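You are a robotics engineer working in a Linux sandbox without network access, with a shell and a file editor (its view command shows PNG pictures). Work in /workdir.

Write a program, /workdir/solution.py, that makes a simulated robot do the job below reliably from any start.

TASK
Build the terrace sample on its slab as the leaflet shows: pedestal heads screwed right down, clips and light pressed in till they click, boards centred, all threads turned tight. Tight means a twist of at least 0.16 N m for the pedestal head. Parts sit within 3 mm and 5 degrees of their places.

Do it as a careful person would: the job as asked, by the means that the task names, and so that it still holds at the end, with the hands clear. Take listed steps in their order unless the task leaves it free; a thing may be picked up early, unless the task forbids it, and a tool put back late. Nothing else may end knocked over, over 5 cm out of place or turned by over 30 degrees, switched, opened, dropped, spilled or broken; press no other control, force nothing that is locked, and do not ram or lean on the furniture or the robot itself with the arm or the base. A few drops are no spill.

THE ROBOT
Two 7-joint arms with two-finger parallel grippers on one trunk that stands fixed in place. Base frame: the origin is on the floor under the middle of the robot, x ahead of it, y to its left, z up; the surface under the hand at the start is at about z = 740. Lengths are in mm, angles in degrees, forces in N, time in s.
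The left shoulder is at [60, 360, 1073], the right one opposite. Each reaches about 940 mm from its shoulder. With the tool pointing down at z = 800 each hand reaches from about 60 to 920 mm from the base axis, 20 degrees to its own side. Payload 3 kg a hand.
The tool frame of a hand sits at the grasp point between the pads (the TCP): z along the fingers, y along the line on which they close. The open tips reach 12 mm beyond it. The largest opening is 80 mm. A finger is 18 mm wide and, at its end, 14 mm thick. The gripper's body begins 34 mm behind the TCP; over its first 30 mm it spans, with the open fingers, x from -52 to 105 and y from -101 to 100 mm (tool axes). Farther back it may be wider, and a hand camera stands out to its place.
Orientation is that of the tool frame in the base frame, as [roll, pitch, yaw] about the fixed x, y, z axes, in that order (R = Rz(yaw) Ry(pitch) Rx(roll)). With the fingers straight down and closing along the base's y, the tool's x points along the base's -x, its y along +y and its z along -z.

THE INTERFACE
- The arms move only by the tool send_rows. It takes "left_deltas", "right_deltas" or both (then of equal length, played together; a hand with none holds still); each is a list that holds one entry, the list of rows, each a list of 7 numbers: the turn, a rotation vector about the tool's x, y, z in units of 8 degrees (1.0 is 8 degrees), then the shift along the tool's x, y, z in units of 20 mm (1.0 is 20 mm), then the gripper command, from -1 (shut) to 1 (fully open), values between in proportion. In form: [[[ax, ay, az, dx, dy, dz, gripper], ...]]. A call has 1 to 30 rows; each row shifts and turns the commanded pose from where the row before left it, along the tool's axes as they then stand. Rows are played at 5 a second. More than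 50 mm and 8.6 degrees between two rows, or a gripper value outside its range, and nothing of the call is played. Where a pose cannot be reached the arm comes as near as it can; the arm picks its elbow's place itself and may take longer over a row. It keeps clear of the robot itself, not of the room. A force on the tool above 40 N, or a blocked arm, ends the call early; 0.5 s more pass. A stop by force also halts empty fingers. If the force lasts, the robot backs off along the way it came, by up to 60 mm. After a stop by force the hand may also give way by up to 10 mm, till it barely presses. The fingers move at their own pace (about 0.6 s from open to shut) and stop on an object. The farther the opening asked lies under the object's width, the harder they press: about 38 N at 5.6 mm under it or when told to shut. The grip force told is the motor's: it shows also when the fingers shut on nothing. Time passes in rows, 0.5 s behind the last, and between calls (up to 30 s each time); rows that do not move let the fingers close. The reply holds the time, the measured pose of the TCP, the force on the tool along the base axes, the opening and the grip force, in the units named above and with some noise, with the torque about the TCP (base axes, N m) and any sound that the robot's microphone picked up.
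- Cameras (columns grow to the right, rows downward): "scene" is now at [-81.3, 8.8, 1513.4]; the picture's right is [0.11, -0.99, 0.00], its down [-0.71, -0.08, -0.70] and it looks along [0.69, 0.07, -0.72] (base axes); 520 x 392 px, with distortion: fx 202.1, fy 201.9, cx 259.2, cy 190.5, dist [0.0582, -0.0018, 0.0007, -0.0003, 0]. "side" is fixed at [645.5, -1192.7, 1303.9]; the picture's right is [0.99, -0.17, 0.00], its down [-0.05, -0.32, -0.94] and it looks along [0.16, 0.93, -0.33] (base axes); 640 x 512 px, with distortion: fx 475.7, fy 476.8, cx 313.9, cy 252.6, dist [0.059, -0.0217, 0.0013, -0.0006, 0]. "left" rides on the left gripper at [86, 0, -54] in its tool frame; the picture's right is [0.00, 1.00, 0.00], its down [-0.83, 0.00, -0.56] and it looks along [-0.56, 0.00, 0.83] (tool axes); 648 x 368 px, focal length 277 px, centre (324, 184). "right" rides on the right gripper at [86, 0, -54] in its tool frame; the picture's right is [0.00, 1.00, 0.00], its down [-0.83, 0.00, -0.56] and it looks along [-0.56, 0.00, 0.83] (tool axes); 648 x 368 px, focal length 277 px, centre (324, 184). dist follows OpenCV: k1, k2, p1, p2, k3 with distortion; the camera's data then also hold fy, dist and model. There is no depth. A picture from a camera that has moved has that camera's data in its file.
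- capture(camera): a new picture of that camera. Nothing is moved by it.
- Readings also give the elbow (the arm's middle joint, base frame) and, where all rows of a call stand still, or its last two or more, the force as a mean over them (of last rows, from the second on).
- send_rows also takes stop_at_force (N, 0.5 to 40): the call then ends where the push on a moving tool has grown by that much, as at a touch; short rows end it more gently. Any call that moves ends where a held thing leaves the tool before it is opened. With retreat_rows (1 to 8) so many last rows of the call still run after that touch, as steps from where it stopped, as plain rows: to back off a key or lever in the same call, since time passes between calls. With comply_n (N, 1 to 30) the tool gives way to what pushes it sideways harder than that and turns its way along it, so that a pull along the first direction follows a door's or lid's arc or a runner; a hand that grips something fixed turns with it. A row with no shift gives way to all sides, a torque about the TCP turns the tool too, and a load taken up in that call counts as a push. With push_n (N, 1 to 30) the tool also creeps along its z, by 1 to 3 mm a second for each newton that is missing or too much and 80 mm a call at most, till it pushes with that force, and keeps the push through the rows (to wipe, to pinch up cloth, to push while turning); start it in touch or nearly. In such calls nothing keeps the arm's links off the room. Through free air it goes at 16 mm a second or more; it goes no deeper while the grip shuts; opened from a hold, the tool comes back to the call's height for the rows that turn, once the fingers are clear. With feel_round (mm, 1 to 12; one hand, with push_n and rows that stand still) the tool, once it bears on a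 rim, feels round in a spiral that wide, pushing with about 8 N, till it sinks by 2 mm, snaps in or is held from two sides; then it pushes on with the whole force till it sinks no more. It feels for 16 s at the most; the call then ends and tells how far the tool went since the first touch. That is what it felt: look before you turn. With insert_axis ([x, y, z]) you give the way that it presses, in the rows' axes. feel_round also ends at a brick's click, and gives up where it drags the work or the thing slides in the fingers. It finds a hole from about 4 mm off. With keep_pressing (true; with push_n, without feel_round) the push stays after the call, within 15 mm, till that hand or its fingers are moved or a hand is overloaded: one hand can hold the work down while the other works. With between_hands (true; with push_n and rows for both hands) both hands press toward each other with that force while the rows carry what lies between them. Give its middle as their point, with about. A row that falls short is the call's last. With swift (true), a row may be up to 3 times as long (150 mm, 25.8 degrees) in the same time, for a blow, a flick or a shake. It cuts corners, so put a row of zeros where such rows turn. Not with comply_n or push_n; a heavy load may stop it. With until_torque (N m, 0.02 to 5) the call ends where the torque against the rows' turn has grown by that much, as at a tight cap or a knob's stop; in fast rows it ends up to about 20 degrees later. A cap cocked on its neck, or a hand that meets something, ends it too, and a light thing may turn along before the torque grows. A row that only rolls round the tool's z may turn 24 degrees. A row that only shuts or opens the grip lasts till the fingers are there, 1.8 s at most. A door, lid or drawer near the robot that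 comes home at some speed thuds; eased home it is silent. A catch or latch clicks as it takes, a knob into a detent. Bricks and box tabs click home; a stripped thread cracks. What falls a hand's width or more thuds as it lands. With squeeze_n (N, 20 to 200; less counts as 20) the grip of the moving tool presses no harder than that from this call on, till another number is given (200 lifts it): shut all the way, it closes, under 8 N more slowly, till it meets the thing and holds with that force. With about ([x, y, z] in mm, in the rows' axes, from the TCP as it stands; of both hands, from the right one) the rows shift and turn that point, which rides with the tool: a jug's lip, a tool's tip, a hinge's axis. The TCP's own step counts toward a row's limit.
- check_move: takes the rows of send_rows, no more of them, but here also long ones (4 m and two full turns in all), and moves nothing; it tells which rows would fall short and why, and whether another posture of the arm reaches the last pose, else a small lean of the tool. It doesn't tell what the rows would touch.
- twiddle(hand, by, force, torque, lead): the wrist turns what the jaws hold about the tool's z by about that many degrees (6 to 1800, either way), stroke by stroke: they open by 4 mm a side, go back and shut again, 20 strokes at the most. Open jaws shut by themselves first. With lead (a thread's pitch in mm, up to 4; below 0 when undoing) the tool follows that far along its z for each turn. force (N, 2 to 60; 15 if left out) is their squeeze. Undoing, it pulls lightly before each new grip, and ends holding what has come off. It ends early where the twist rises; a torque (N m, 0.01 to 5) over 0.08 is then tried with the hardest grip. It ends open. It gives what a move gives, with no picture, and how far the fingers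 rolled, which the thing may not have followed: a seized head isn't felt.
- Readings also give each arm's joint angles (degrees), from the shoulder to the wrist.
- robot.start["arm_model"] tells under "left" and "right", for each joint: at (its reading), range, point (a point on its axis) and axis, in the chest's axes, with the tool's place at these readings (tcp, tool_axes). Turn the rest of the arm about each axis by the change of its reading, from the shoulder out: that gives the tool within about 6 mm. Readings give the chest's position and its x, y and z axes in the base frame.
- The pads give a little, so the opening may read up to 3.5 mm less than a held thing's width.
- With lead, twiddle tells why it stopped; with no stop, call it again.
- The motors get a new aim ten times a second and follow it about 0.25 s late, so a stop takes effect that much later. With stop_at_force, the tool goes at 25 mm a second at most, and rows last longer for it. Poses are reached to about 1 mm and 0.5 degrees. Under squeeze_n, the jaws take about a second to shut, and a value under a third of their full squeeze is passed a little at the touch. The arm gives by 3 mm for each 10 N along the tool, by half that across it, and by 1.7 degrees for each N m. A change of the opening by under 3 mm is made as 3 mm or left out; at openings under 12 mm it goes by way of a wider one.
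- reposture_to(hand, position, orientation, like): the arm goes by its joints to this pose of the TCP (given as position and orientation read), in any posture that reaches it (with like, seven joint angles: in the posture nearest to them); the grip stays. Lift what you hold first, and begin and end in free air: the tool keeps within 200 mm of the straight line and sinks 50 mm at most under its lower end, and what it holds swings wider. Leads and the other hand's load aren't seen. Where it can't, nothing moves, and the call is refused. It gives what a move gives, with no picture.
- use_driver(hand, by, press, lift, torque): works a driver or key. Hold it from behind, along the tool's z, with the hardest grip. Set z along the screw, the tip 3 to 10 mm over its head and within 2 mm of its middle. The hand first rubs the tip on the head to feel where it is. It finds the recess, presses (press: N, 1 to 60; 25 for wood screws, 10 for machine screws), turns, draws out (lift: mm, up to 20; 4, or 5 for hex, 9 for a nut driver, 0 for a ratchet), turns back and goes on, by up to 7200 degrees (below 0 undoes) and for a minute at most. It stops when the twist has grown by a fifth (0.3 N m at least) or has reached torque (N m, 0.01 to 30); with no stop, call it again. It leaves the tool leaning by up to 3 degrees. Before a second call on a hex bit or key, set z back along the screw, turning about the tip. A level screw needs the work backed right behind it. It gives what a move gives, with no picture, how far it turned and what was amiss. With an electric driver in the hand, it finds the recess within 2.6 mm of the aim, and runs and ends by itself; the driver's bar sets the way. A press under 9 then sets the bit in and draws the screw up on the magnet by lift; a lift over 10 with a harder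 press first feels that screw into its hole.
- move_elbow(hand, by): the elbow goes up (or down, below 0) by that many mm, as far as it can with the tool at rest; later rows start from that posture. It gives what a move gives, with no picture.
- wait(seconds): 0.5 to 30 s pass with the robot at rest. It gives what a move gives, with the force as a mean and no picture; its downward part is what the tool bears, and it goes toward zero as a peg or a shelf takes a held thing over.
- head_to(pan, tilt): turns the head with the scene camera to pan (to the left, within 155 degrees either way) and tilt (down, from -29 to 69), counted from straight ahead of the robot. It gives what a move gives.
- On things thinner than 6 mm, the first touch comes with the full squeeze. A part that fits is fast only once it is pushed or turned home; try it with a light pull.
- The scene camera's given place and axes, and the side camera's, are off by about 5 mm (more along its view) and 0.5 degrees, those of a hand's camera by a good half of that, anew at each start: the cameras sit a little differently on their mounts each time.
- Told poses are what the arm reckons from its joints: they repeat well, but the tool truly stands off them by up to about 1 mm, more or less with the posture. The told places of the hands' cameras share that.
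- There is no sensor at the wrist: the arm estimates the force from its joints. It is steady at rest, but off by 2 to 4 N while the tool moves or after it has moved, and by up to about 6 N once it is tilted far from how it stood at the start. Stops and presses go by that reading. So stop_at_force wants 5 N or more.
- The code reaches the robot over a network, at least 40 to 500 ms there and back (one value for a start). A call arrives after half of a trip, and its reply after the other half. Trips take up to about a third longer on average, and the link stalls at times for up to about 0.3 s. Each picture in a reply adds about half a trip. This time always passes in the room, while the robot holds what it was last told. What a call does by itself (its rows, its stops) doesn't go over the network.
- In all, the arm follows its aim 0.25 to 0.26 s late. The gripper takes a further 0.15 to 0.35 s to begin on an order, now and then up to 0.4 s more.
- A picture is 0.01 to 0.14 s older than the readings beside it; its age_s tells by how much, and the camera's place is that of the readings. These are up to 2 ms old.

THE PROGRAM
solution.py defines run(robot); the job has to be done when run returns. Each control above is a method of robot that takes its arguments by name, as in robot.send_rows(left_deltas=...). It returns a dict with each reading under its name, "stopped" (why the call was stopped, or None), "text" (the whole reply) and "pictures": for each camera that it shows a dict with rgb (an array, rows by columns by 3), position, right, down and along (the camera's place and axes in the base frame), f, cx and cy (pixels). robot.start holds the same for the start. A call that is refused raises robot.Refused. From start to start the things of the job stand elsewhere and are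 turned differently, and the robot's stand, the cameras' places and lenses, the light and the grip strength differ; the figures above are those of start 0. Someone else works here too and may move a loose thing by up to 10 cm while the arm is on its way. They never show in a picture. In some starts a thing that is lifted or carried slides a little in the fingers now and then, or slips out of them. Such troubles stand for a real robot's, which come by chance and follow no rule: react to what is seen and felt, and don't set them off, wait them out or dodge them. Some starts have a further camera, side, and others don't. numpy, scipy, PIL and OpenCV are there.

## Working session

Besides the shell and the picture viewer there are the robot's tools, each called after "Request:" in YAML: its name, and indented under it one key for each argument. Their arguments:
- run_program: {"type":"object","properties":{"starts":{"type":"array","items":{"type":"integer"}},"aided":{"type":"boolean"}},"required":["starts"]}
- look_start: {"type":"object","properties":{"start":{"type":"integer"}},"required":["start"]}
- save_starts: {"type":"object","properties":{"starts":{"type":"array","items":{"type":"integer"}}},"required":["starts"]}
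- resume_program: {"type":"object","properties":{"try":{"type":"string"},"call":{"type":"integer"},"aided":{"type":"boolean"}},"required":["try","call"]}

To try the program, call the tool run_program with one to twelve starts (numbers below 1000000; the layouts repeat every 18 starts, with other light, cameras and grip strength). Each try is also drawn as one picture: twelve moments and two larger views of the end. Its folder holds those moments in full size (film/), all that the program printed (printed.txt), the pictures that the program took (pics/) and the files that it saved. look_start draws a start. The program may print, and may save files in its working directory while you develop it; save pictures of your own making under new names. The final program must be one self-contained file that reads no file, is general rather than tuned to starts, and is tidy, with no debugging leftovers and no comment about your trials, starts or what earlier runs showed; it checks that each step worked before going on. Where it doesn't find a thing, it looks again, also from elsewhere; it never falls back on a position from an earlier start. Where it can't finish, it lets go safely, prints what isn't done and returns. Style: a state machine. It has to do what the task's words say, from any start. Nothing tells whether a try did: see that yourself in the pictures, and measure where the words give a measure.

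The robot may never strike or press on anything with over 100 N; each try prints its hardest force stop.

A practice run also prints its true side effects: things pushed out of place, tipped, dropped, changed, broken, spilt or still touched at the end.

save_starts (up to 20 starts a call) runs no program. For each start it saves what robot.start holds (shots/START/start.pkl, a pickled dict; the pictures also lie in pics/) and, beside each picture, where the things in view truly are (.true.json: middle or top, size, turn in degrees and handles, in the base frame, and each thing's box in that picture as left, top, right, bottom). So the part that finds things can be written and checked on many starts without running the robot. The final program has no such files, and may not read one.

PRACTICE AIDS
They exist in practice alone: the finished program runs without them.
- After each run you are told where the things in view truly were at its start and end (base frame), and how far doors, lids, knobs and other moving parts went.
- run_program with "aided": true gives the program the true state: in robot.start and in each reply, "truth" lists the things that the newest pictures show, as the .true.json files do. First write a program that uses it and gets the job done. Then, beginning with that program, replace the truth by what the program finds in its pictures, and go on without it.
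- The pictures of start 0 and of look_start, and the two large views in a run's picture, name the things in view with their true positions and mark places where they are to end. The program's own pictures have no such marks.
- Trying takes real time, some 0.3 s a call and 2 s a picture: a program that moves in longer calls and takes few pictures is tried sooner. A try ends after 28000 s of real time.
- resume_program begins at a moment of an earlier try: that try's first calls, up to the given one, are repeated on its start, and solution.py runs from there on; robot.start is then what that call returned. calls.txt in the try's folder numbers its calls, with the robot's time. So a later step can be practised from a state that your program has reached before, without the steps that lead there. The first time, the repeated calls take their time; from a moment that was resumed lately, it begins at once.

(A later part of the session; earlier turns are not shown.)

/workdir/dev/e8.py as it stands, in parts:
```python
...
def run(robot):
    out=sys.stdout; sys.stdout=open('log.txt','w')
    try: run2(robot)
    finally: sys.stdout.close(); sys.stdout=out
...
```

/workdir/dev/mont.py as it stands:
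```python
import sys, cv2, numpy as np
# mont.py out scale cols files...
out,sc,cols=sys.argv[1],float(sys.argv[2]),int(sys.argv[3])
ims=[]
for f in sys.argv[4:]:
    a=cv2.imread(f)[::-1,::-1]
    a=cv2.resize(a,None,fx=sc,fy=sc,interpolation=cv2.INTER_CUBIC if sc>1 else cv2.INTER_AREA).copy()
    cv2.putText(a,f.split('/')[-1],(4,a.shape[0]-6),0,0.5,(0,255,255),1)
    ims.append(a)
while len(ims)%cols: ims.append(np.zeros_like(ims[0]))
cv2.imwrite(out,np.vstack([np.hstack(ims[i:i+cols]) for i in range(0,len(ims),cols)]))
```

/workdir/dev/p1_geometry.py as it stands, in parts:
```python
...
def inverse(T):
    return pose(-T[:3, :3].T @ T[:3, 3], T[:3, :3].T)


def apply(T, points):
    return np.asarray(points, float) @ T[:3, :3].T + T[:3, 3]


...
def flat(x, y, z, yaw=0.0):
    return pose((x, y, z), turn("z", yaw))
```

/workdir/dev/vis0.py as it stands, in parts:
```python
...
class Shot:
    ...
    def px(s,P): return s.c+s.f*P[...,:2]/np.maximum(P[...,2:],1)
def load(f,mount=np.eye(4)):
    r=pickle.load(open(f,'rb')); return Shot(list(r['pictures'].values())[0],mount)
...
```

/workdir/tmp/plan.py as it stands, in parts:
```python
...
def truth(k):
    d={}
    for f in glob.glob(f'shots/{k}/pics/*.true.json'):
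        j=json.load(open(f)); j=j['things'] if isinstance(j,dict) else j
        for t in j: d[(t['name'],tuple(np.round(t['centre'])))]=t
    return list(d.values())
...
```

Request:
run_program:
  starts: [0,4,6]
  aided: true

```text
start 0: the program ran to its end; ended at 57 s after 31 calls; force stops 0; side effects: none; picture: runs/009_start0/film.png
truly, at the start (base frame, mm): pedestal slab middle [715.0, 60.0, 766.0], turned -94.0 degrees; joist pad middle [710.0, -286.0, 744.0], turned -82.0 degrees; joist pad middle [723.0, -404.0, 744.0], turned -89.0 degrees; joist pad middle [784.0, -301.0, 744.0], turned -86.0 degrees; joist pad middle [799.0, -400.0, 744.0], turned -116.0 degrees; aluminium joist middle [851.0, 347.0, 752.0], turned 4.0 degrees; aluminium joist middle [894.0, -253.0, 752.0], turned 15.0 degrees; reeded teak board middle [589.0, 362.0, 750.0], turned -90.0 degrees; drilled teak board middle [772.0, 385.0, 750.0], turned -88.0 degrees; reeded teak board middle [682.0, 361.0, 750.0], turned -96.0 degrees; pedestal head middle [705.0, -135.0, 766.0], turned -83.0 degrees; pedestal head middle [703.0, -211.0, 766.0], turned -85.0 degrees; pedestal head middle [791.0, -139.0, 766.0], turned -85.0 degrees; pedestal head middle [785.0, -213.0, 766.0], turned -90.0 degrees; board clip middle [563.0, -150.0, 754.0], turned -80.0 degrees; board clip middle [571.0, -197.0, 754.0], turned -80.0 degrees
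truly, at the end (base frame, mm): pedestal slab middle [715.0, 60.0, 766.0], turned -94.0 degrees; joist pad middle [710.0, -286.0, 744.0], turned -82.0 degrees; joist pad middle [723.0, -404.0, 744.0], turned -89.0 degrees; joist pad middle [784.0, -301.0, 744.0], turned -86.0 degrees; joist pad middle [799.0, -400.0, 744.0], turned -116.0 degrees; aluminium joist middle [851.0, 347.0, 752.0], turned 4.0 degrees; aluminium joist middle [894.0, -253.0, 752.0], turned 15.0 degrees; reeded teak board middle [589.0, 362.0, 750.0], turned -90.0 degrees; drilled teak board middle [718.0, 61.0, 765.0], turned -4.0 degrees; reeded teak board middle [682.0, 361.0, 750.0], turned -96.0 degrees; pedestal head middle [705.0, -135.0, 766.0], turned -83.0 degrees; pedestal head middle [703.0, -211.0, 766.0], turned -85.0 degrees; pedestal head middle [791.0, -139.0, 766.0], turned -85.0 degrees; pedestal head middle [785.0, -213.0, 766.0], turned -90.0 degrees; board clip middle [563.0, -150.0, 754.0], turned -80.0 degrees; board clip middle [572.0, -197.0, 754.0], turned -80.0 degrees

start 4: the program ran to its end; ended at 73 s after 35 calls; force stops 0; side effects: none; picture: runs/009_start4/film.png
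truly, at the start (base frame, mm): pedestal slab middle [740.0, 82.0, 766.0], turned -87.0 degrees; joist pad middle [721.0, -293.0, 744.0], turned -93.0 degrees; joist pad middle [590.0, -385.0, 744.0], turned -94.0 degrees; joist pad middle [780.0, -290.0, 744.0], turned -90.0 degrees; joist pad middle [668.0, -393.0, 744.0], turned -84.0 degrees; aluminium joist middle [857.0, 349.0, 752.0], turned -8.0 degrees; aluminium joist middle [931.0, -218.0, 752.0], turned 16.0 degrees; reeded teak board middle [584.0, 406.0, 750.0], turned -92.0 degrees; drilled teak board middle [770.0, 370.0, 750.0], turned -90.0 degrees; reeded teak board middle [686.0, 388.0, 750.0], turned -89.0 degrees; pedestal head middle [702.0, -142.0, 766.0], turned -85.0 degrees; pedestal head middle [704.0, -221.0, 766.0], turned -98.0 degrees; pedestal head middle [787.0, -137.0, 766.0], turned -86.0 degrees; pedestal head middle [789.0, -223.0, 766.0], turned -94.0 degrees; board clip middle [571.0, -155.0, 754.0], turned -87.0 degrees; board clip middle [574.0, -203.0, 754.0], turned -87.0 degrees
truly, at the end (base frame, mm): pedestal slab middle [740.0, 82.0, 766.0], turned -87.0 degrees; joist pad middle [721.0, -293.0, 744.0], turned -93.0 degrees; joist pad middle [590.0, -385.0, 744.0], turned -94.0 degrees; joist pad middle [780.0, -290.0, 744.0], turned -90.0 degrees; joist pad middle [668.0, -393.0, 744.0], turned -84.0 degrees; aluminium joist middle [857.0, 350.0, 752.0], turned -8.0 degrees; aluminium joist middle [912.0, -223.0, 752.0], turned 18.0 degrees; reeded teak board middle [584.0, 406.0, 750.0], turned -92.0 degrees; drilled teak board middle [770.0, 370.0, 750.0], turned -90.0 degrees; reeded teak board middle [686.0, 388.0, 750.0], turned -89.0 degrees; pedestal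 head middle [702.0, -142.0, 766.0], turned -85.0 degrees; pedestal head middle [704.0, -221.0, 766.0], turned -98.0 degrees; pedestal head middle [787.0, -137.0, 766.0], turned -86.0 degrees; pedestal head middle [778.0, -222.0, 766.0], turned -100.0 degrees; board clip middle [571.0, -155.0, 754.0], turned -87.0 degrees; board clip middle [574.0, -203.0, 754.0], turned -87.0 degrees

start 6: the program ran to its end; ended at 122 s after 53 calls; force stops 0; side effects: none; picture: runs/009_start6/film.png
truly, at the start (base frame, mm): pedestal slab middle [754.0, 62.0, 766.0], turned -92.0 degrees; joist pad middle [711.0, -299.0, 744.0], turned -80.0 degrees; joist pad middle [590.0, -365.0, 744.0], turned -87.0 degrees; joist pad middle [802.0, -291.0, 744.0], turned -95.0 degrees; joist pad middle [798.0, -388.0, 744.0], turned -120.0 degrees; aluminium joist middle [851.0, 410.0, 752.0], turned -1.0 degrees; aluminium joist middle [891.0, -260.0, 752.0], turned -18.0 degrees; reeded teak board middle [572.0, 361.0, 750.0], turned -91.0 degrees; drilled teak board middle [761.0, 358.0, 750.0], turned -93.0 degrees; reeded teak board middle [663.0, 391.0, 750.0], turned -96.0 degrees; pedestal head middle [696.0, -130.0, 766.0], turned -101.0 degrees; pedestal head middle [689.0, -224.0, 766.0], turned -86.0 degrees; pedestal head middle [795.0, -122.0, 766.0], turned -86.0 degrees; pedestal head middle [793.0, -215.0, 766.0], turned -94.0 degrees; board clip middle [568.0, -135.0, 754.0], turned -95.0 degrees; board clip middle [564.0, -183.0, 754.0], turned -95.0 degrees
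truly, at the end (base frame, mm): pedestal slab middle [674.0, 63.0, 766.0], turned -93.0 degrees; joist pad middle [711.0, -299.0, 744.0], turned -80.0 degrees; joist pad middle [590.0, -365.0, 744.0], turned -87.0 degrees; joist pad middle [802.0, -291.0, 744.0], turned -95.0 degrees; joist pad middle [798.0, -388.0, 744.0], turned -120.0 degrees; aluminium joist middle [851.0, 410.0, 752.0], turned -1.0 degrees; aluminium joist middle [891.0, -260.0, 752.0], turned -18.0 degrees; reeded teak board middle [572.0, 361.0, 750.0], turned -91.0 degrees; drilled teak board middle [761.0, 358.0, 750.0], turned -93.0 degrees; reeded teak board middle [663.0, 391.0, 750.0], turned -96.0 degrees; pedestal head middle [696.0, -166.0, 766.0], turned -114.0 degrees; pedestal head middle [689.0, -224.0, 766.0], turned -86.0 degrees; pedestal head middle [795.0, -122.0, 766.0], turned -86.0 degrees; pedestal head middle [793.0, -215.0, 766.0], turned -94.0 degrees; board clip middle [568.0, -135.0, 754.0], turned -95.0 degrees; board clip middle [564.0, -183.0, 754.0], turned -95.0 degrees
```

```bash
cd /workdir; for k in 0 4 6; do echo == $k; cut -c1-235 runs/009_start$k/log.txt | sed 's/the force on the tool changed by as much.*/FORCE/'; done
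```

```text
== 0
move right [ 614.5 -293.5  765.5] t 7.6 [ 614.1 -293.6  765.4] [-180.0, 0.0, -160.0] F [-1.4 -0.3 -0.5] T [0.27, -0.33, 0.2] w 46.0 0.1 J7 -10.8 
shut t 9.4 [ 614.  -293.6  765.4] [-180.0, 0.0, -160.0] F [-1.1 -0.5 -0.3] T [0.28, -0.31, 0.2] w 30.4 38.0 J7 -10.8 
move right [ 614.5 -293.5  835.5] t 11.2 [ 613.7 -293.4  835.6] [-180.0, 0.0, -160.0] F [-0.3  0.   0. ] T [0.17, -0.2, 0.11] w 30.4 38.3 J7 -11.4 
{'name': 'drilled teak board', 'centre': [772.0, 385.0, 750.0], 'size': [240.0, 58.0, 21.0], 'yaw': -88.0, 'tilt': 0, 'foot_top_z': [740.0, 761.0]}
move left [772. 385. 765.] t 24.9 [771.9 385.  765. ] [179.9, -0.1, 92.3] F [0.5 0.3 1.9] T [-0.1, 0.13, -0.09] w 70.0 0.2 J7 -85.5 
shut t 26.7 [771.7 385.  765. ] [179.9, -0.1, 91.9] F [-0.6 -0.6  2.6] T [-0.14, 0.09, -0.13] w 57.6 38.4 J7 -85.8 
move left [772. 385. 855.] t 28.7 [772.1 384.8 855.1] [179.9, -0.1, 92.0] F [ 0.1  0.4 -0.7] T [-0.11, 0.0, -0.06] w 57.6 38.0 J7 -86.1 
move left [715.  60. 770.] t 35.7 [715.5  60.1 784.3] [180.0, 0.0, 176.2] F [ 0.8 -2.   2.2] T [0.28, 0.24, -0.09] w 57.2 37.1 J7 18.2 ["stopped in row 8 (left hand): FORCE
move left [715.  60. 880.] t 38.3 [714.9  60.1 879.5] [179.9, 0.0, 176.2] F [ 1.4 -0.7  1.7] T [-0.08, 0.25, -0.12] w 70.4 0.1 J7 18.7 
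[([715.0, 60.0, 765.0], -4.0, 0)]
move right [715.  60. 860.] t 44.8 [715.7  60.2 860. ] [-180.0, 0.1, -160.0] F [-1.6 -0.1 -0.5] T [-0.04, -0.24, 0.08] w 30.4 38.5 J7 15.2 
move right [715.  60. 815.] t 46.6 [715.6  60.1 815.6] [-180.0, 0.1, -160.0] F [-0.6  0.6  0.5] T [-0.11, -0.1, 0.1] w 30.4 37.5 J7 15.3 
move right [715.  60. 780.] t 50.5 [715.4  60.3 790.8] [-180.0, 0.0, -160.0] F [-0.3 -2.4  2.3] T [0.29, -0.14, 0.1] w 30.4 38.2 J7 15.3 ["stopped in row 17 (right hand): FORCE
pushed t 52.7 [716.9  61.3 789.4] [179.9, 0.6, -159.9] F [-9.7 -6.3 25.2] T [0.16, -0.06, 0.16] w 30.4 37.6 J7 15.2 ['heard: snap']
move right [717.9  61.7 859.3] t 56.6 [716.9  61.4 843.7] [179.8, 0.2, -159.9] F [-0.4  0.7 -0.4] T [-0.01, -0.11, 0.12] w 46.4 0.0 J7 15.0 
== 4
move right [ 760. -250.  950.] t 4.1 [ 759.9 -250.   950.4] [180.0, 34.9, -164.1] F [-0.2  2.3  1.1] T [-0.34, 0.34, 0.12] w 60.1 0.1 J7 -14.5 
move right [ 890.  -218.3  850. ] t 5.8 [ 890.3 -218.1  850.5] [-179.9, 34.9, -164.0] F [-1.4  2.6 -0.1] T [-0.52, 0.19, -0.04] w 60.1 0.1 J7 -11.4 
move right [ 930.  -218.3  800. ] t 8.0 [ 930.2 -218.4  799.5] [-180.0, 35.1, -164.1] F [ 0.1  1.4 -0.5] T [-0.13, -0.03, 0.1] w 60.1 0.0 J7 -11.6 
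move right [ 930.  -218.3  765. ] t 11.8 [ 931.4 -217.8  779.1] [-180.0, 35.1, -164.1] F [-0.3  1.7 -0.2] T [-0.28, -0.03, 0.08] w 60.1 0.0 J7 -11.6 ["stopped in row 14 (right hand): FORCE
move right [ 931.4 -217.8  775.1] t 13.1 [ 931.4 -217.8  779. ] [-180.0, 35.4, -164.2] F [0.9 2.2 3.9] T [-0.24, -0.07, 0.06] w 59.9 0.1 J7 -11.6 
move right [ 931.4 -217.8  771.1] t 14.5 [ 931.5 -217.8  779. ] [180.0, 35.5, -164.1] F [-2.7  1.3  9.4] T [-0.22, -0.03, 0.13] w 60.1 0.1 J7 -11.7 
move right [ 914.1 -222.8  771.1] t 16.4 [ 915.7 -222.4  779. ] [180.0, 35.6, -164.2] F [ 3.4  2.2 10.3] T [-0.3, 0.34, 0.08] w 60.1 0.2 J7 -12.4 
move right [ 896.8 -227.7  771.1] t 18.4 [ 898.9 -227.3  778.9] [180.0, 35.6, -164.2] F [ 2.   2.  11.8] T [-0.18, 0.54, 0.12] w 60.1 0.1 J7 -13.2 
move right [ 879.5 -232.7  771.1] t 20.3 [ 879.4 -232.4  773.5] [179.6, 35.3, -164.3] F [0.5 2.  3.6] T [-0.08, 0.17, -0.08] w 60.1 0.4 J7 -14.0 
move right [ 862.2 -237.6  771.1] t 22.2 [ 862.  -237.8  772.3] [-180.0, 35.1, -164.1] F [-1.1  1.9 -1.3] T [-0.26, 0.09, 0.03] w 60.1 0.1 J7 -14.3 
move right [ 862.2 -237.6  791.1] t 24.3 [ 861.9 -237.4  792.2] [-180.0, 35.1, -164.1] F [-0.3  2.5 -1.2] T [-0.27, 0.14, -0.07] w 60.1 0.1 J7 -14.0 
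move right [ 842.2 -237.6  841.1] t 26.1 [ 841.7 -237.9  842. ] [-180.0, 35.1, -164.1] F [ 0.9  2.  -1. ] T [-0.29, 0.1, 0.07] w 60.1 0.1 J7 -13.5 
[([857.0, 349.0, 752.0], -8.0, 0), ([912.0, -223.0, 752.0], 18.0, 0)]
move left [838.7 351.6 822.5] t 34.8 [837.6 352.9 821.8] [165.1, 0.1, 82.2] F [0.7 0.1 0.6] T [-0.21, 0.04, 0.03] w 50.1 0.2 J7 -94.3 
move left [854.  349.4 764.5] t 39.0 [853.5 350.  763.9] [165.1, 0.1, 82.2] F [ 0.1 -0.5  0.8] T [0.02, 0.05, 0.03] w 50.1 0.2 J7 -94.3 
shut t 41.1 [854.4 349.9 767.9] [164.8, 0.1, 82.2] F [-0.2 -1.5  4.9] T [-0.01, 0.28, 0.17] w 36.5 41.2 J7 -94.3 
[([858.0, 349.0, 754.0], -8.0, 6), ([912.0, -223.0, 752.0], 18.0, 0)]
move left [844.  349.4 824.5] t 44.1 [842.9 350.3 823.7] [164.9, 0.1, 82.2] F [ 2.1 -0.7 -1.9] T [-0.17, 0.32, -0.13] w 36.3 41.5 J7 -93.9 
[([847.0, 350.0, 809.0], -8.0, 7), ([912.0, -223.0, 752.0], 18.0, 0)]
move left [700. 250. 880.] t 49.6 [699.6 250.8 879.9] [165.0, -0.3, -179.7] F [ 0.9 -0.6 -0.9] T [-0.14, 0.04, -0.13] w 36.3 40.8 J7 14.3 
[([700.0, 254.0, 866.0], 90.0, 7), ([912.0, -223.0, 752.0], 18.0, 0)]
[([700.0, 254.0, 866.0], 90.0, 7), ([912.0, -223.0, 752.0], 18.0, 0)]
waited t 61.9 [699.6 250.8 879.9] [165.0, -0.3, -179.8] F [ 0.9 -0.7 -0.9] T [-0.14, 0.02, -0.12] w 36.3 40.6 J7 14.3 
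move left [844.  349.4 864.5] t 66.1 [843.5 350.7 864.7] [164.9, 0.2, 82.5] F [-0.8 -0.8 -0.2] T [-0.24, -0.03, -0.09] w 36.3 41.3 J7 -94.7 
move left [854.  349.4 776.5] t 68.0 [853.8 350.  776.3] [165.0, 0.1, 82.5] F [ 0.  -1.  -0.2] T [-0.09, 0.19, 0.11] w 36.3 41.0 J7 -95.5 
move left [854.  349.4 759.5] t 70.4 [853.9 350.6 768.4] [165.2, 0.1, 82.5] F [ 0.2 -1.2  2.1] T [-0.25, 0.12, -0.02] w 36.3 41.2 J7 -95.5 ["stopped in row 7 (left hand): FORCE
move left [836.1 351.9 832.1] t 73.2 [835.1 351.8 832.5] [165.1, 0.1, 82.5] F [ 1.2 -0.8  0.8] T [-0.15, 0.06, 0.2] w 50.3 0.1 J7 -95.1 
== 6
move right [663.2 -15.3 830. ] t 7.9 [662.  -14.5 829.4] [179.9, 0.0, -92.0] F [-0.2  0.9  0.7] T [-0.08, 0.04, -0.08] w 56.0 0.1 J7 -52.6 
move left [667.7 144.6 830. ] t 9.9 [667.3 144.8 830. ] [-179.9, 0.2, 88.2] F [-0.4 -1.5 -1.5] T [0.03, 0.1, 0.06] w 56.0 0.2 J7 -68.2 
both L t 12.5 [667.2 144.6 783.4] [-179.9, 0.2, 88.2] F [ 1.  -0.7 -0.2] T [0.01, 0.28, 0.15] w 56.0 0.1 J7 -67.6 
both R t 12.5 [663.  -14.7 783.5] [180.0, 0.1, -92.1] F [0.5 0.2 3.3] T [-0.1, 0.03, 0.1] w 56.0 0.1 J7 -52.1 
both L t 14.3 [667.7 144.7 783.4] [-179.8, 0.2, 88.2] F [ 1.5 -1.   0.7] T [0.02, 0.65, 0.05] w 41.8 28.9 J7 -67.6 
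both R t 14.3 [663.  -15.  783.1] [180.0, 0.1, -92.1] F [0.2 0.3 4.2] T [-0.12, 0.35, 0.19] w 41.8 29.0 J7 -52.1 
both L t 16.6 [629.5 144.6 782.5] [180.0, 0.2, 88.3] F [ 5.5 -1.4 -0.7] T [0.29, 0.14, 0.17] w 41.9 28.5 J7 -65.8 
both R t 16.6 [625.  -15.6 781.8] [180.0, 0.1, -92.2] F [6.5 0.7 1.5] T [0.04, 0.24, -0.04] w 41.8 28.4 J7 -49.7 
both L t 18.8 [589.  144.6 782.1] [180.0, 0.2, 88.3] F [ 6.1 -2.6 -0.7] T [0.19, 0.24, 0.18] w 41.9 28.9 J7 -63.8 
both R t 18.8 [584.4 -15.7 781.9] [-180.0, 0.1, -92.1] F [7.3 2.5 1.9] T [0.06, 0.6, -0.07] w 41.9 28.8 J7 -47.2 
both L t 21.1 [588.8 144.6 782.1] [180.0, 0.2, 88.3] F [ 1.  -1.4 -0.6] T [0.21, 0.16, 0.19] w 55.8 0.1 J7 -63.8 
both R t 21.1 [583.1 -15.3 783.4] [-180.0, 0.1, -92.1] F [1.9 1.9 0.9] T [-0.13, 0.2, -0.07] w 55.8 0.1 J7 -47.1 
both L t 22.5 [587.4 144.5 843.3] [180.0, 0.2, 88.3] F [ 1.1 -1.2 -1.6] T [-0.05, 0.23, 0.02] w 55.8 0.0 J7 -64.9 
both R t 22.5 [582.8 -15.6 843.2] [-180.0, 0.1, -92.1] F [ 1.4  0.8 -1.1] T [-0.1, 0.13, -0.21] w 55.8 0.0 J7 -48.1 
move right [600. -50. 900.] t 29.0 [600.  -50.1 899.6] [180.0, 0.3, -180.0] F [-0.6 -0.1  0.8] T [0.0, 0.0, -0.09] w 55.8 0.0 J7 28.8 
[([674.0, 62.0, 766.0], -92.0, 0)]
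move right [ 696. -130.  763.] t 36.5 [ 695.9 -130.2  762.3] [179.9, 0.2, -90.1] F [ 1.5 -0.1  0.1] T [-0.16, 0.2, -0.01] w 63.8 0.1 J7 -64.2 
shut t 38.1 [ 695.9 -130.2  762.3] [179.9, 0.2, -90.1] F [1.7 0.  0.1] T [-0.14, 0.19, 0.04] w 0.0 17.4 J7 -64.2 
move right [ 696. -130.  853.] t 40.1 [ 696.  -130.5  852.8] [179.9, 0.2, -90.1] F [1.1 1.4 2.6] T [-0.07, 0.17, -0.05] w 0.0 18.4 J7 -64.9 
move right [759.2 -21.  850. ] t 42.0 [759.1 -20.5 849.7] [-180.0, -0.2, -89.7] F [0.1 2.2 2.3] T [-0.25, 0.0, 0.02] w 0.0 17.0 J7 -60.3 
move right [759.2 -21.  822. ] t 43.5 [759.3 -20.8 821.7] [-180.0, -0.2, -89.7] F [-0.1  0.6  2.6] T [0.01, -0.07, 0.1] w 0.0 17.8 J7 -60.3 
move right [759.2 -21.  800. ] t 46.7 [759.7 -20.8 805.4] [-180.0, -0.2, -89.7] F [0.2 2.7 2. ] T [-0.42, 0.09, 0.08] w 0.0 18.0 J7 -60.3 ["stopped in row 12 (right hand): FORCE
roll -110 t 50.0 [759.7 -21.2 805.2] [179.9, -0.1, 20.4] F [0.8 1.8 1. ] T [-0.28, 0.2, 0.01] w 64.3 0.1 J7 -164.0 
shut t 52.9 [759.6 -20.9 805.5] [-180.0, -0.1, 20.1] F [ 0.1 -0.4  3.2] T [-0.1, 0.08, -0.07] w 0.0 22.8 J7 -163.7 
roll 250 t 55.9 [759.6 -21.9 805.2] [179.9, 0.1, 129.4] F [ 1.7 -0.6  7.3] T [-0.22, 0.11, 0.06] w 0.0 22.6 J7 71.6 
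roll -250 t 61.3 [759.2 -21.3 802.4] [179.9, 0.1, 20.2] F [0.6 1.4 1.3] T [-0.09, 0.27, 0.12] w 64.0 0.0 J7 -163.5 
shut t 64.2 [759.6 -20.8 802.6] [179.8, 0.1, 20.0] F [1.5 1.9 0.2] T [-0.13, 0.29, 0.06] w 27.5 17.8 J7 -163.3 
roll 250 t 67.7 [759.2 -22.4 800.8] [-179.8, 0.1, 130.3] F [-1.6 -1.   2.5] T [-0.18, 0.16, 0.22] w 27.2 16.5 J7 71.2 
roll -250 t 71.9 [760.  -21.6 801. ] [179.8, -0.1, 20.5] F [-0.4 -1.1  0.9] T [0.12, 0.1, -0.03] w 64.2 0.1 J7 -163.3 
shut t 74.7 [759.8 -21.8 800.6] [179.7, 0.0, 20.3] F [-1.1 -3.9  1.5] T [0.17, 0.04, 0.0] w 27.5 17.5 J7 -163.2 
roll 250 t 79.3 [758.6 -23.2 798.1] [-179.7, 0.0, 130.4] F [-5.4 -4.8  3.8] T [-0.08, 0.04, 0.26] w 27.2 16.5 J7 71.3 
roll -250 t 84.0 [759.6 -21.3 798.5] [179.7, -0.1, 20.4] F [1.7 0.7 1.2] T [-0.16, 0.17, -0.03] w 64.2 0.1 J7 -163.1 
shut t 86.9 [759.7 -22.1 798. ] [179.7, 0.0, 20.1] F [-1.  -2.9  2.5] T [0.0, 0.03, 0.01] w 27.6 17.2 J7 -162.9 
roll 250 t 91.1 [759.1 -24.1 795.5] [-179.8, -0.1, 130.2] F [-2.6 -5.8  3.8] T [-0.19, 0.13, 0.37] w 27.3 15.8 J7 71.4 
roll -250 t 96.1 [758.7 -21.2 794.9] [179.9, 0.0, 20.3] F [1.3 1.1 1.7] T [-0.13, 0.21, -0.02] w 64.2 0.0 J7 -162.9 
shut t 98.7 [759.1 -21.6 795.3] [179.8, 0.0, 20.2] F [-0.5 -1.6  2.5] T [-0.1, 0.06, -0.09] w 27.6 17.7 J7 -162.8 
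roll 250 t 103.4 [758.9 -23.6 793.3] [-179.9, 0.0, 130.4] F [-0.9 -6.2  2.7] T [-0.02, 0.07, 0.26] w 27.3 16.4 J7 71.4 
roll -250 t 108.1 [758.9 -20.5 792.8] [179.8, -0.1, 20.2] F [0.1 1.7 1.7] T [-0.25, 0.08, 0.06] w 64.2 0.0 J7 -162.8 
shut t 110.8 [759.4 -21.2 792.8] [179.8, -0.1, 20.0] F [-0.1  0.6  0.5] T [-0.17, 0.04, 0.07] w 27.6 17.0 J7 -162.6 
roll 250 t 115.1 [759.4 -22.6 791.2] [180.0, 0.0, 130.3] F [-1.3 -1.8  0.5] T [-0.12, 0.01, 0.15] w 27.3 16.5 J7 71.6 
roll -250 t 119.5 [759.6 -21.2 791.3] [179.7, 0.1, 20.3] F [1.5 1.9 0.3] T [-0.2, 0.22, 0.04] w 64.2 0.1 J7 -163.0 
move right [759.6 -21.2 861.3] t 121.2 [758.9 -21.6 863.4] [-180.0, 0.0, 20.2] F [ 1.7  1.8 -0.5] T [-0.22, 0.24, -0.05] w 64.2 0.0 J7 -163.1 
[([674.0, 63.0, 766.0], -93.0, 0)]
[([696.0, -166.0, 766.0], -114.0, 0), ([689.0, -224.0, 766.0], -86.0, 0), ([795.0, -122.0, 766.0], -86.0, 0), ([793.0, -215.0, 766.0], -94.0, 0)]
```

```bash
cd /workdir; ls runs/003_start0 | tr '\n' ' '; python dev/mont.py tmp/v.png 1.0 3 runs/009_start0/{drilled,board_down,light_hover,light_done}.png runs/009_start4/joist{0,1,2}.png runs/009_start6/head_hover.png runs/003_start0/light*.png
```

```text
boardD_a.pkl boardD_a.png boardR_a.pkl boardR_a.png board_end.pkl board_end.png board_end2.pkl board_end2.png calls.txt clip_a.pkl clip_a.png clip_b.pkl clip_b.png film film.png head_a.pkl head_a.png head_b.pkl head_b.png joistL_a.pkl joistL_a.png joistR_a.pkl joistR_a.png joist_end.pkl joist_end.png leaf0.pkl leaf0.png leaf1.pkl leaf1.png leaf2.pkl leaf2.png leaf3.pkl leaf3.png leaf4.pkl leaf4.png leaf5.pkl leaf5.png leaf6.pkl leaf6.png leaf7.pkl leaf7.png light_a.pkl light_a.png light_b.pkl light_b.png pad_a.pkl pad_a.png pad_b.pkl pad_b.png pics printed.txt solution.py stud_a.pkl stud_a.png stud_b.pkl stud_b.png 
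```

View /workdir/tmp/v.png

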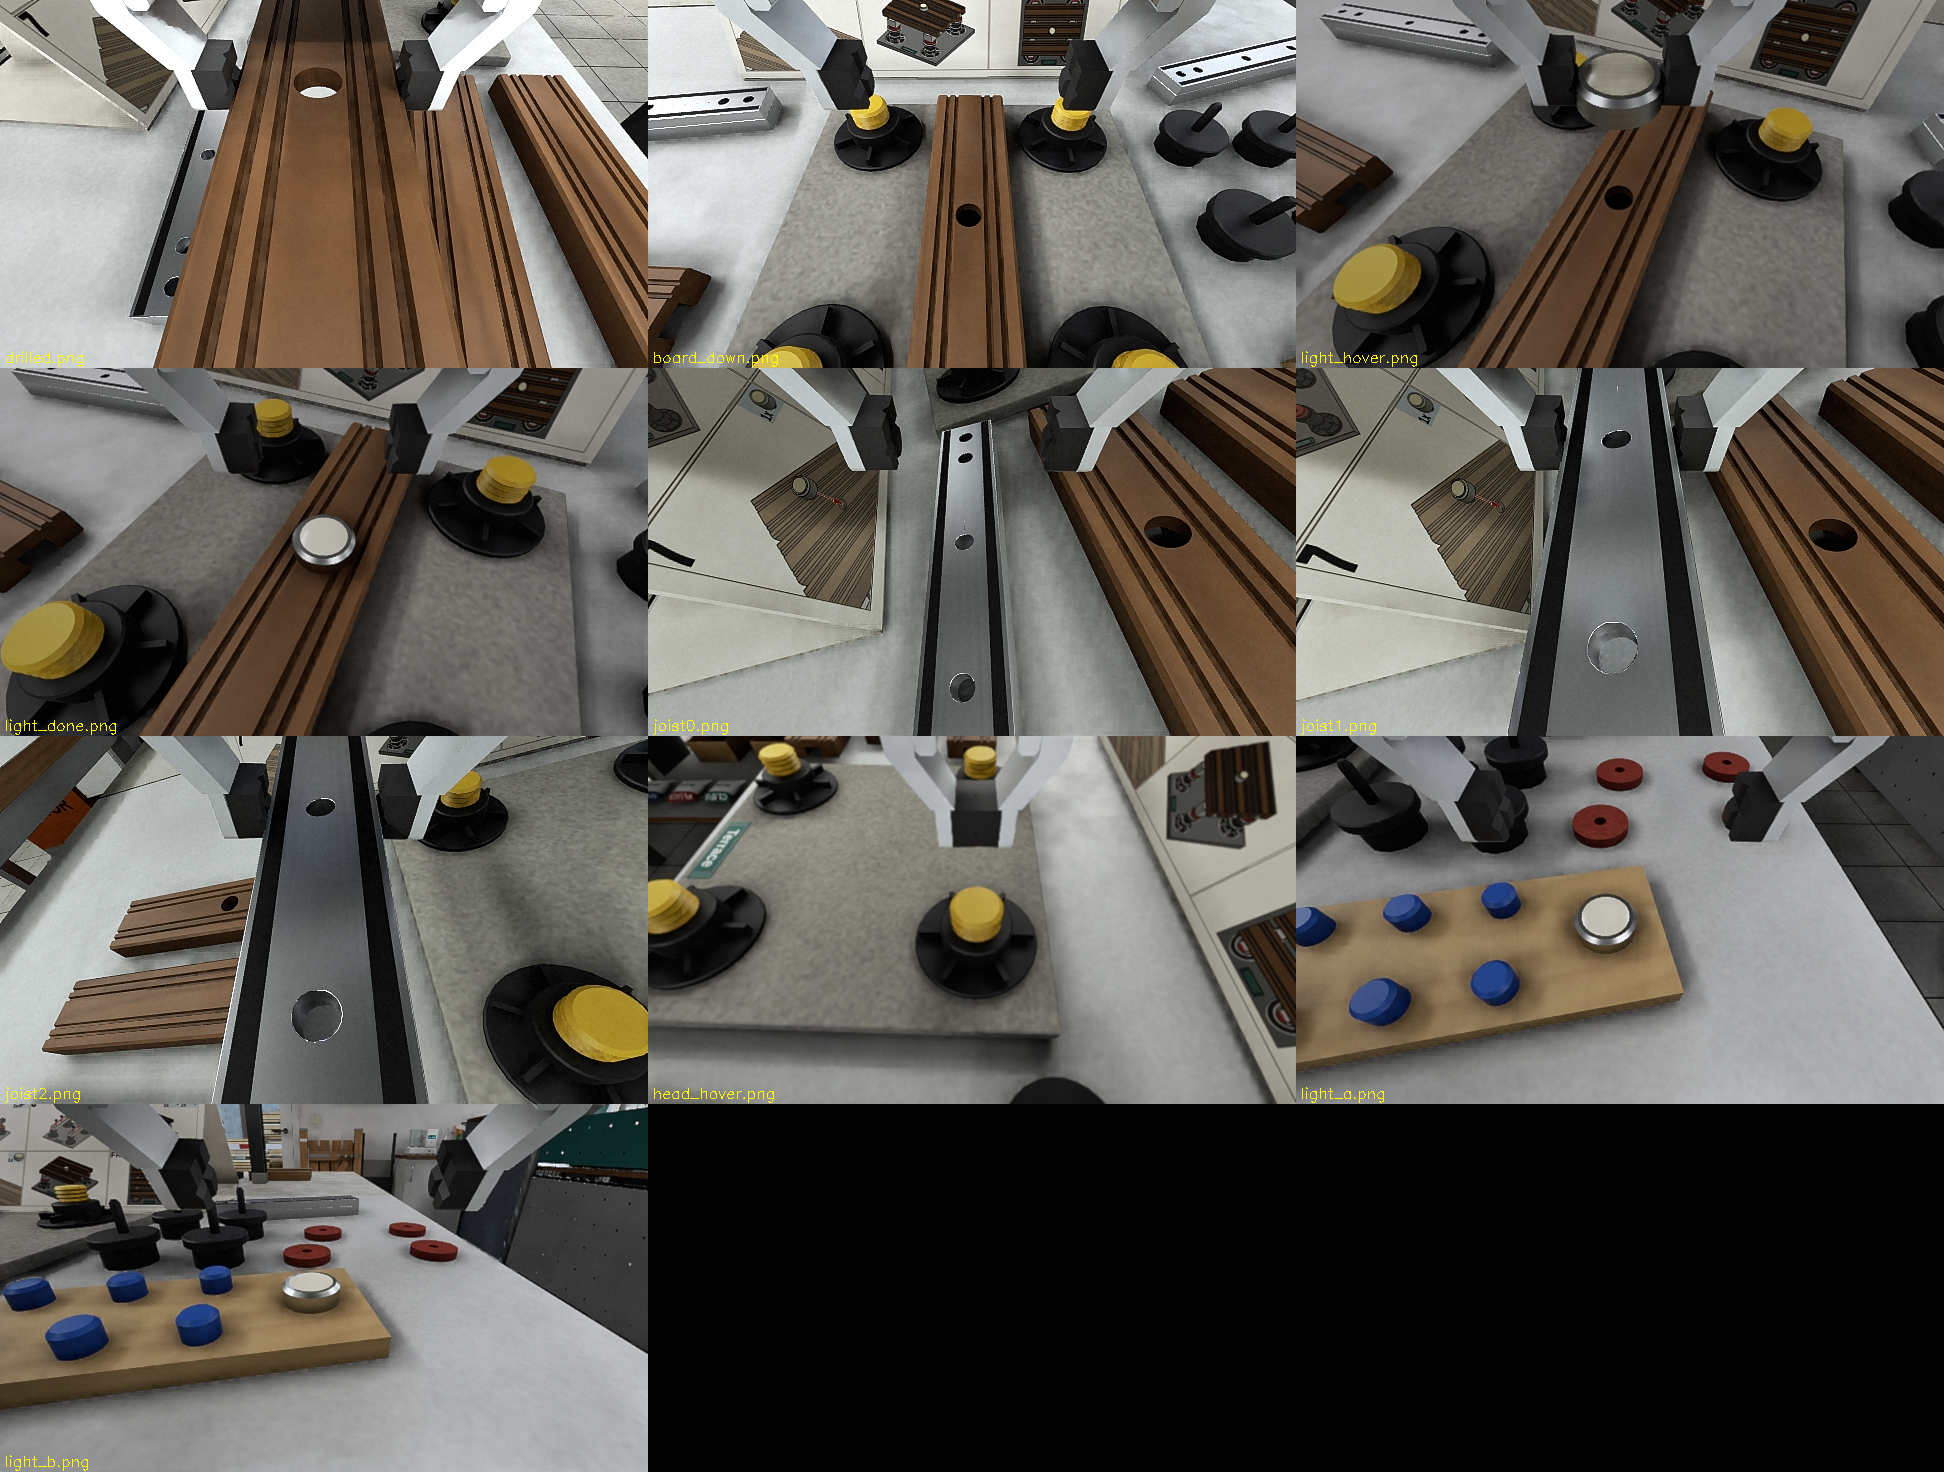

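```bash
cd /workdir; cat > tmp/col.py <<'E'
import sys; sys.path.insert(0,'dev'); sys.path.insert(0,'tmp')
from vis0 import *
from plan import truth
np.set_printoptions(precision=2,suppress=True,linewidth=200)
S={}
def samp(sh,P,name):
    uv=sh.px(apply(inverse(sh.cam),np.array(P,float)))
    u,v=np.round(uv).astype(int)
    if 3<u<644 and 110<v<364: S.setdefault(name,[]).append(np.median(sh.rgb[v-1:v+2,u-1:u+2].reshape(-1,3),0))
for k in range(18):
  s=pickle.load(open(f'shots/{k}/start.pkl','rb')); T=truth(k)
  for side in('left','right'):
    sh=Shot(s['pictures'][side])
    for t in T:
        c=np.array(t['centre']); n=t['name']; F=flat(c[0],c[1],740,t['yaw'])
        if 'slab' in n:
            F=flat(c[0],c[1],740,t['yaw']+90); samp(sh,apply(F,[0,0,15]),'slab'); samp(sh,apply(F,[-88,80,53]),'yellow'); samp(sh,apply(F,[-88,-80,53]),'yellow'); samp(sh,apply(F,[-120,28,15]),'green'); samp(sh,apply(F,[-116,80,19]),'base'); samp(sh,apply(F,[-170,0,0]),'table')
        if 'head' in n: samp(sh,[c[0]-13,c[1],766.5],'head')
        if 'pad' in n: samp(sh,[c[0],c[1]+13,748],'pad')
        if 'board' in n and 'clip' not in n: samp(sh,apply(F,[50,0,21]),'teak')
        if 'clip' in n: samp(sh,[c[0],c[1],763],'clip'); samp(sh,[c[0]+24,c[1]-22,752],'holder')
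for n,v in S.items():
    v=np.array(v); l=v.mean(1,keepdims=True); c=v/l
    print(f'{n:7s}',len(v),'lum',np.percentile(l,[3,50,97]),'R',np.percentile(c[:,0],[3,50,97]),'G',np.percentile(c[:,1],[3,50,97]),'B',np.percentile(c[:,2],[3,50,97]))
for run in('005_start0','005_start6'):
  for side in('left','right'):
    out=[]
    for k in range(8):
        sh=load(f'runs/{run}/{side}{k}.pkl'); c=(715,60) if '0'==run[-1] else (754,62)
        u,v=np.round(sh.px(apply(inverse(sh.cam),[c[0],c[1],755]))).astype(int)
        out.append((int(sh.raw[v-5:v+5,u-5:u+5].mean()),round(float(sh.rgb[v-5:v+5,u-5:u+5].mean()),2)))
    print(run,side,out)
E
python tmp/col.py
```

```text
slab    35 lum [0.75 0.83 0.99] R [1.01 1.03 1.04] G [1.   1.01 1.01] B [0.95 0.96 0.98]
teak    40 lum [0.41 0.52 0.65] R [1.19 1.3  1.35] G [0.96 0.97 0.98] B [0.68 0.73 0.84]
head    137 lum [0.14 0.21 0.31] R [0.92 0.98 1.01] G [0.96 0.99 1.01] B [1.   1.04 1.11]
yellow  48 lum [0.74 0.81 1.18] R [1.19 1.38 1.44] G [1.09 1.19 1.23] B [0.34 0.43 0.73]
green   23 lum [0.3  0.61 0.88] R [0.46 0.77 1.  ] G [1.02 1.13 1.34] B [0.97 1.1  1.21]
base    18 lum [0.03 0.12 0.41] R [0.86 0.99 1.06] G [0.87 1.   1.06] B [0.93 1.02 1.25]
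pad     108 lum [0.34 0.39 0.47] R [1.57 1.75 1.79] G [0.66 0.69 0.76] B [0.53 0.57 0.68]
holder  43 lum [0.77 0.82 0.95] R [1.2  1.21 1.24] G [1.03 1.04 1.04] B [0.73 0.75 0.77]
table   12 lum [1.02 1.28 1.46] R [0.97 0.98 1.  ] G [0.99 1.   1.  ] B [1.   1.02 1.03]
clip    34 lum [0.49 0.57 0.65] R [0.36 0.46 0.79] G [0.82 0.85 0.92] B [1.33 1.7  1.82]
005_start0 left [(142, 0.8), (154, 0.96), (148, 0.94), (155, 0.9), (135, 0.81), (148, 0.8), (134, 0.82), (137, 0.84)]
005_start0 right [(125, 0.75), (123, 0.9), (113, 0.87), (112, 0.87), (113, 0.84), (107, 0.78), (108, 0.81), (111, 0.86)]
005_start6 left [(150, 0.76), (148, 0.9), (143, 0.9), (147, 0.84), (143, 0.75), (144, 0.75), (145, 0.79), (150, 0.79)]
005_start6 right [(121, 0.73), (116, 0.87), (122, 0.85), (126, 0.85), (132, 0.75), (123, 0.73), (128, 0.77), (139, 0.88)]
```

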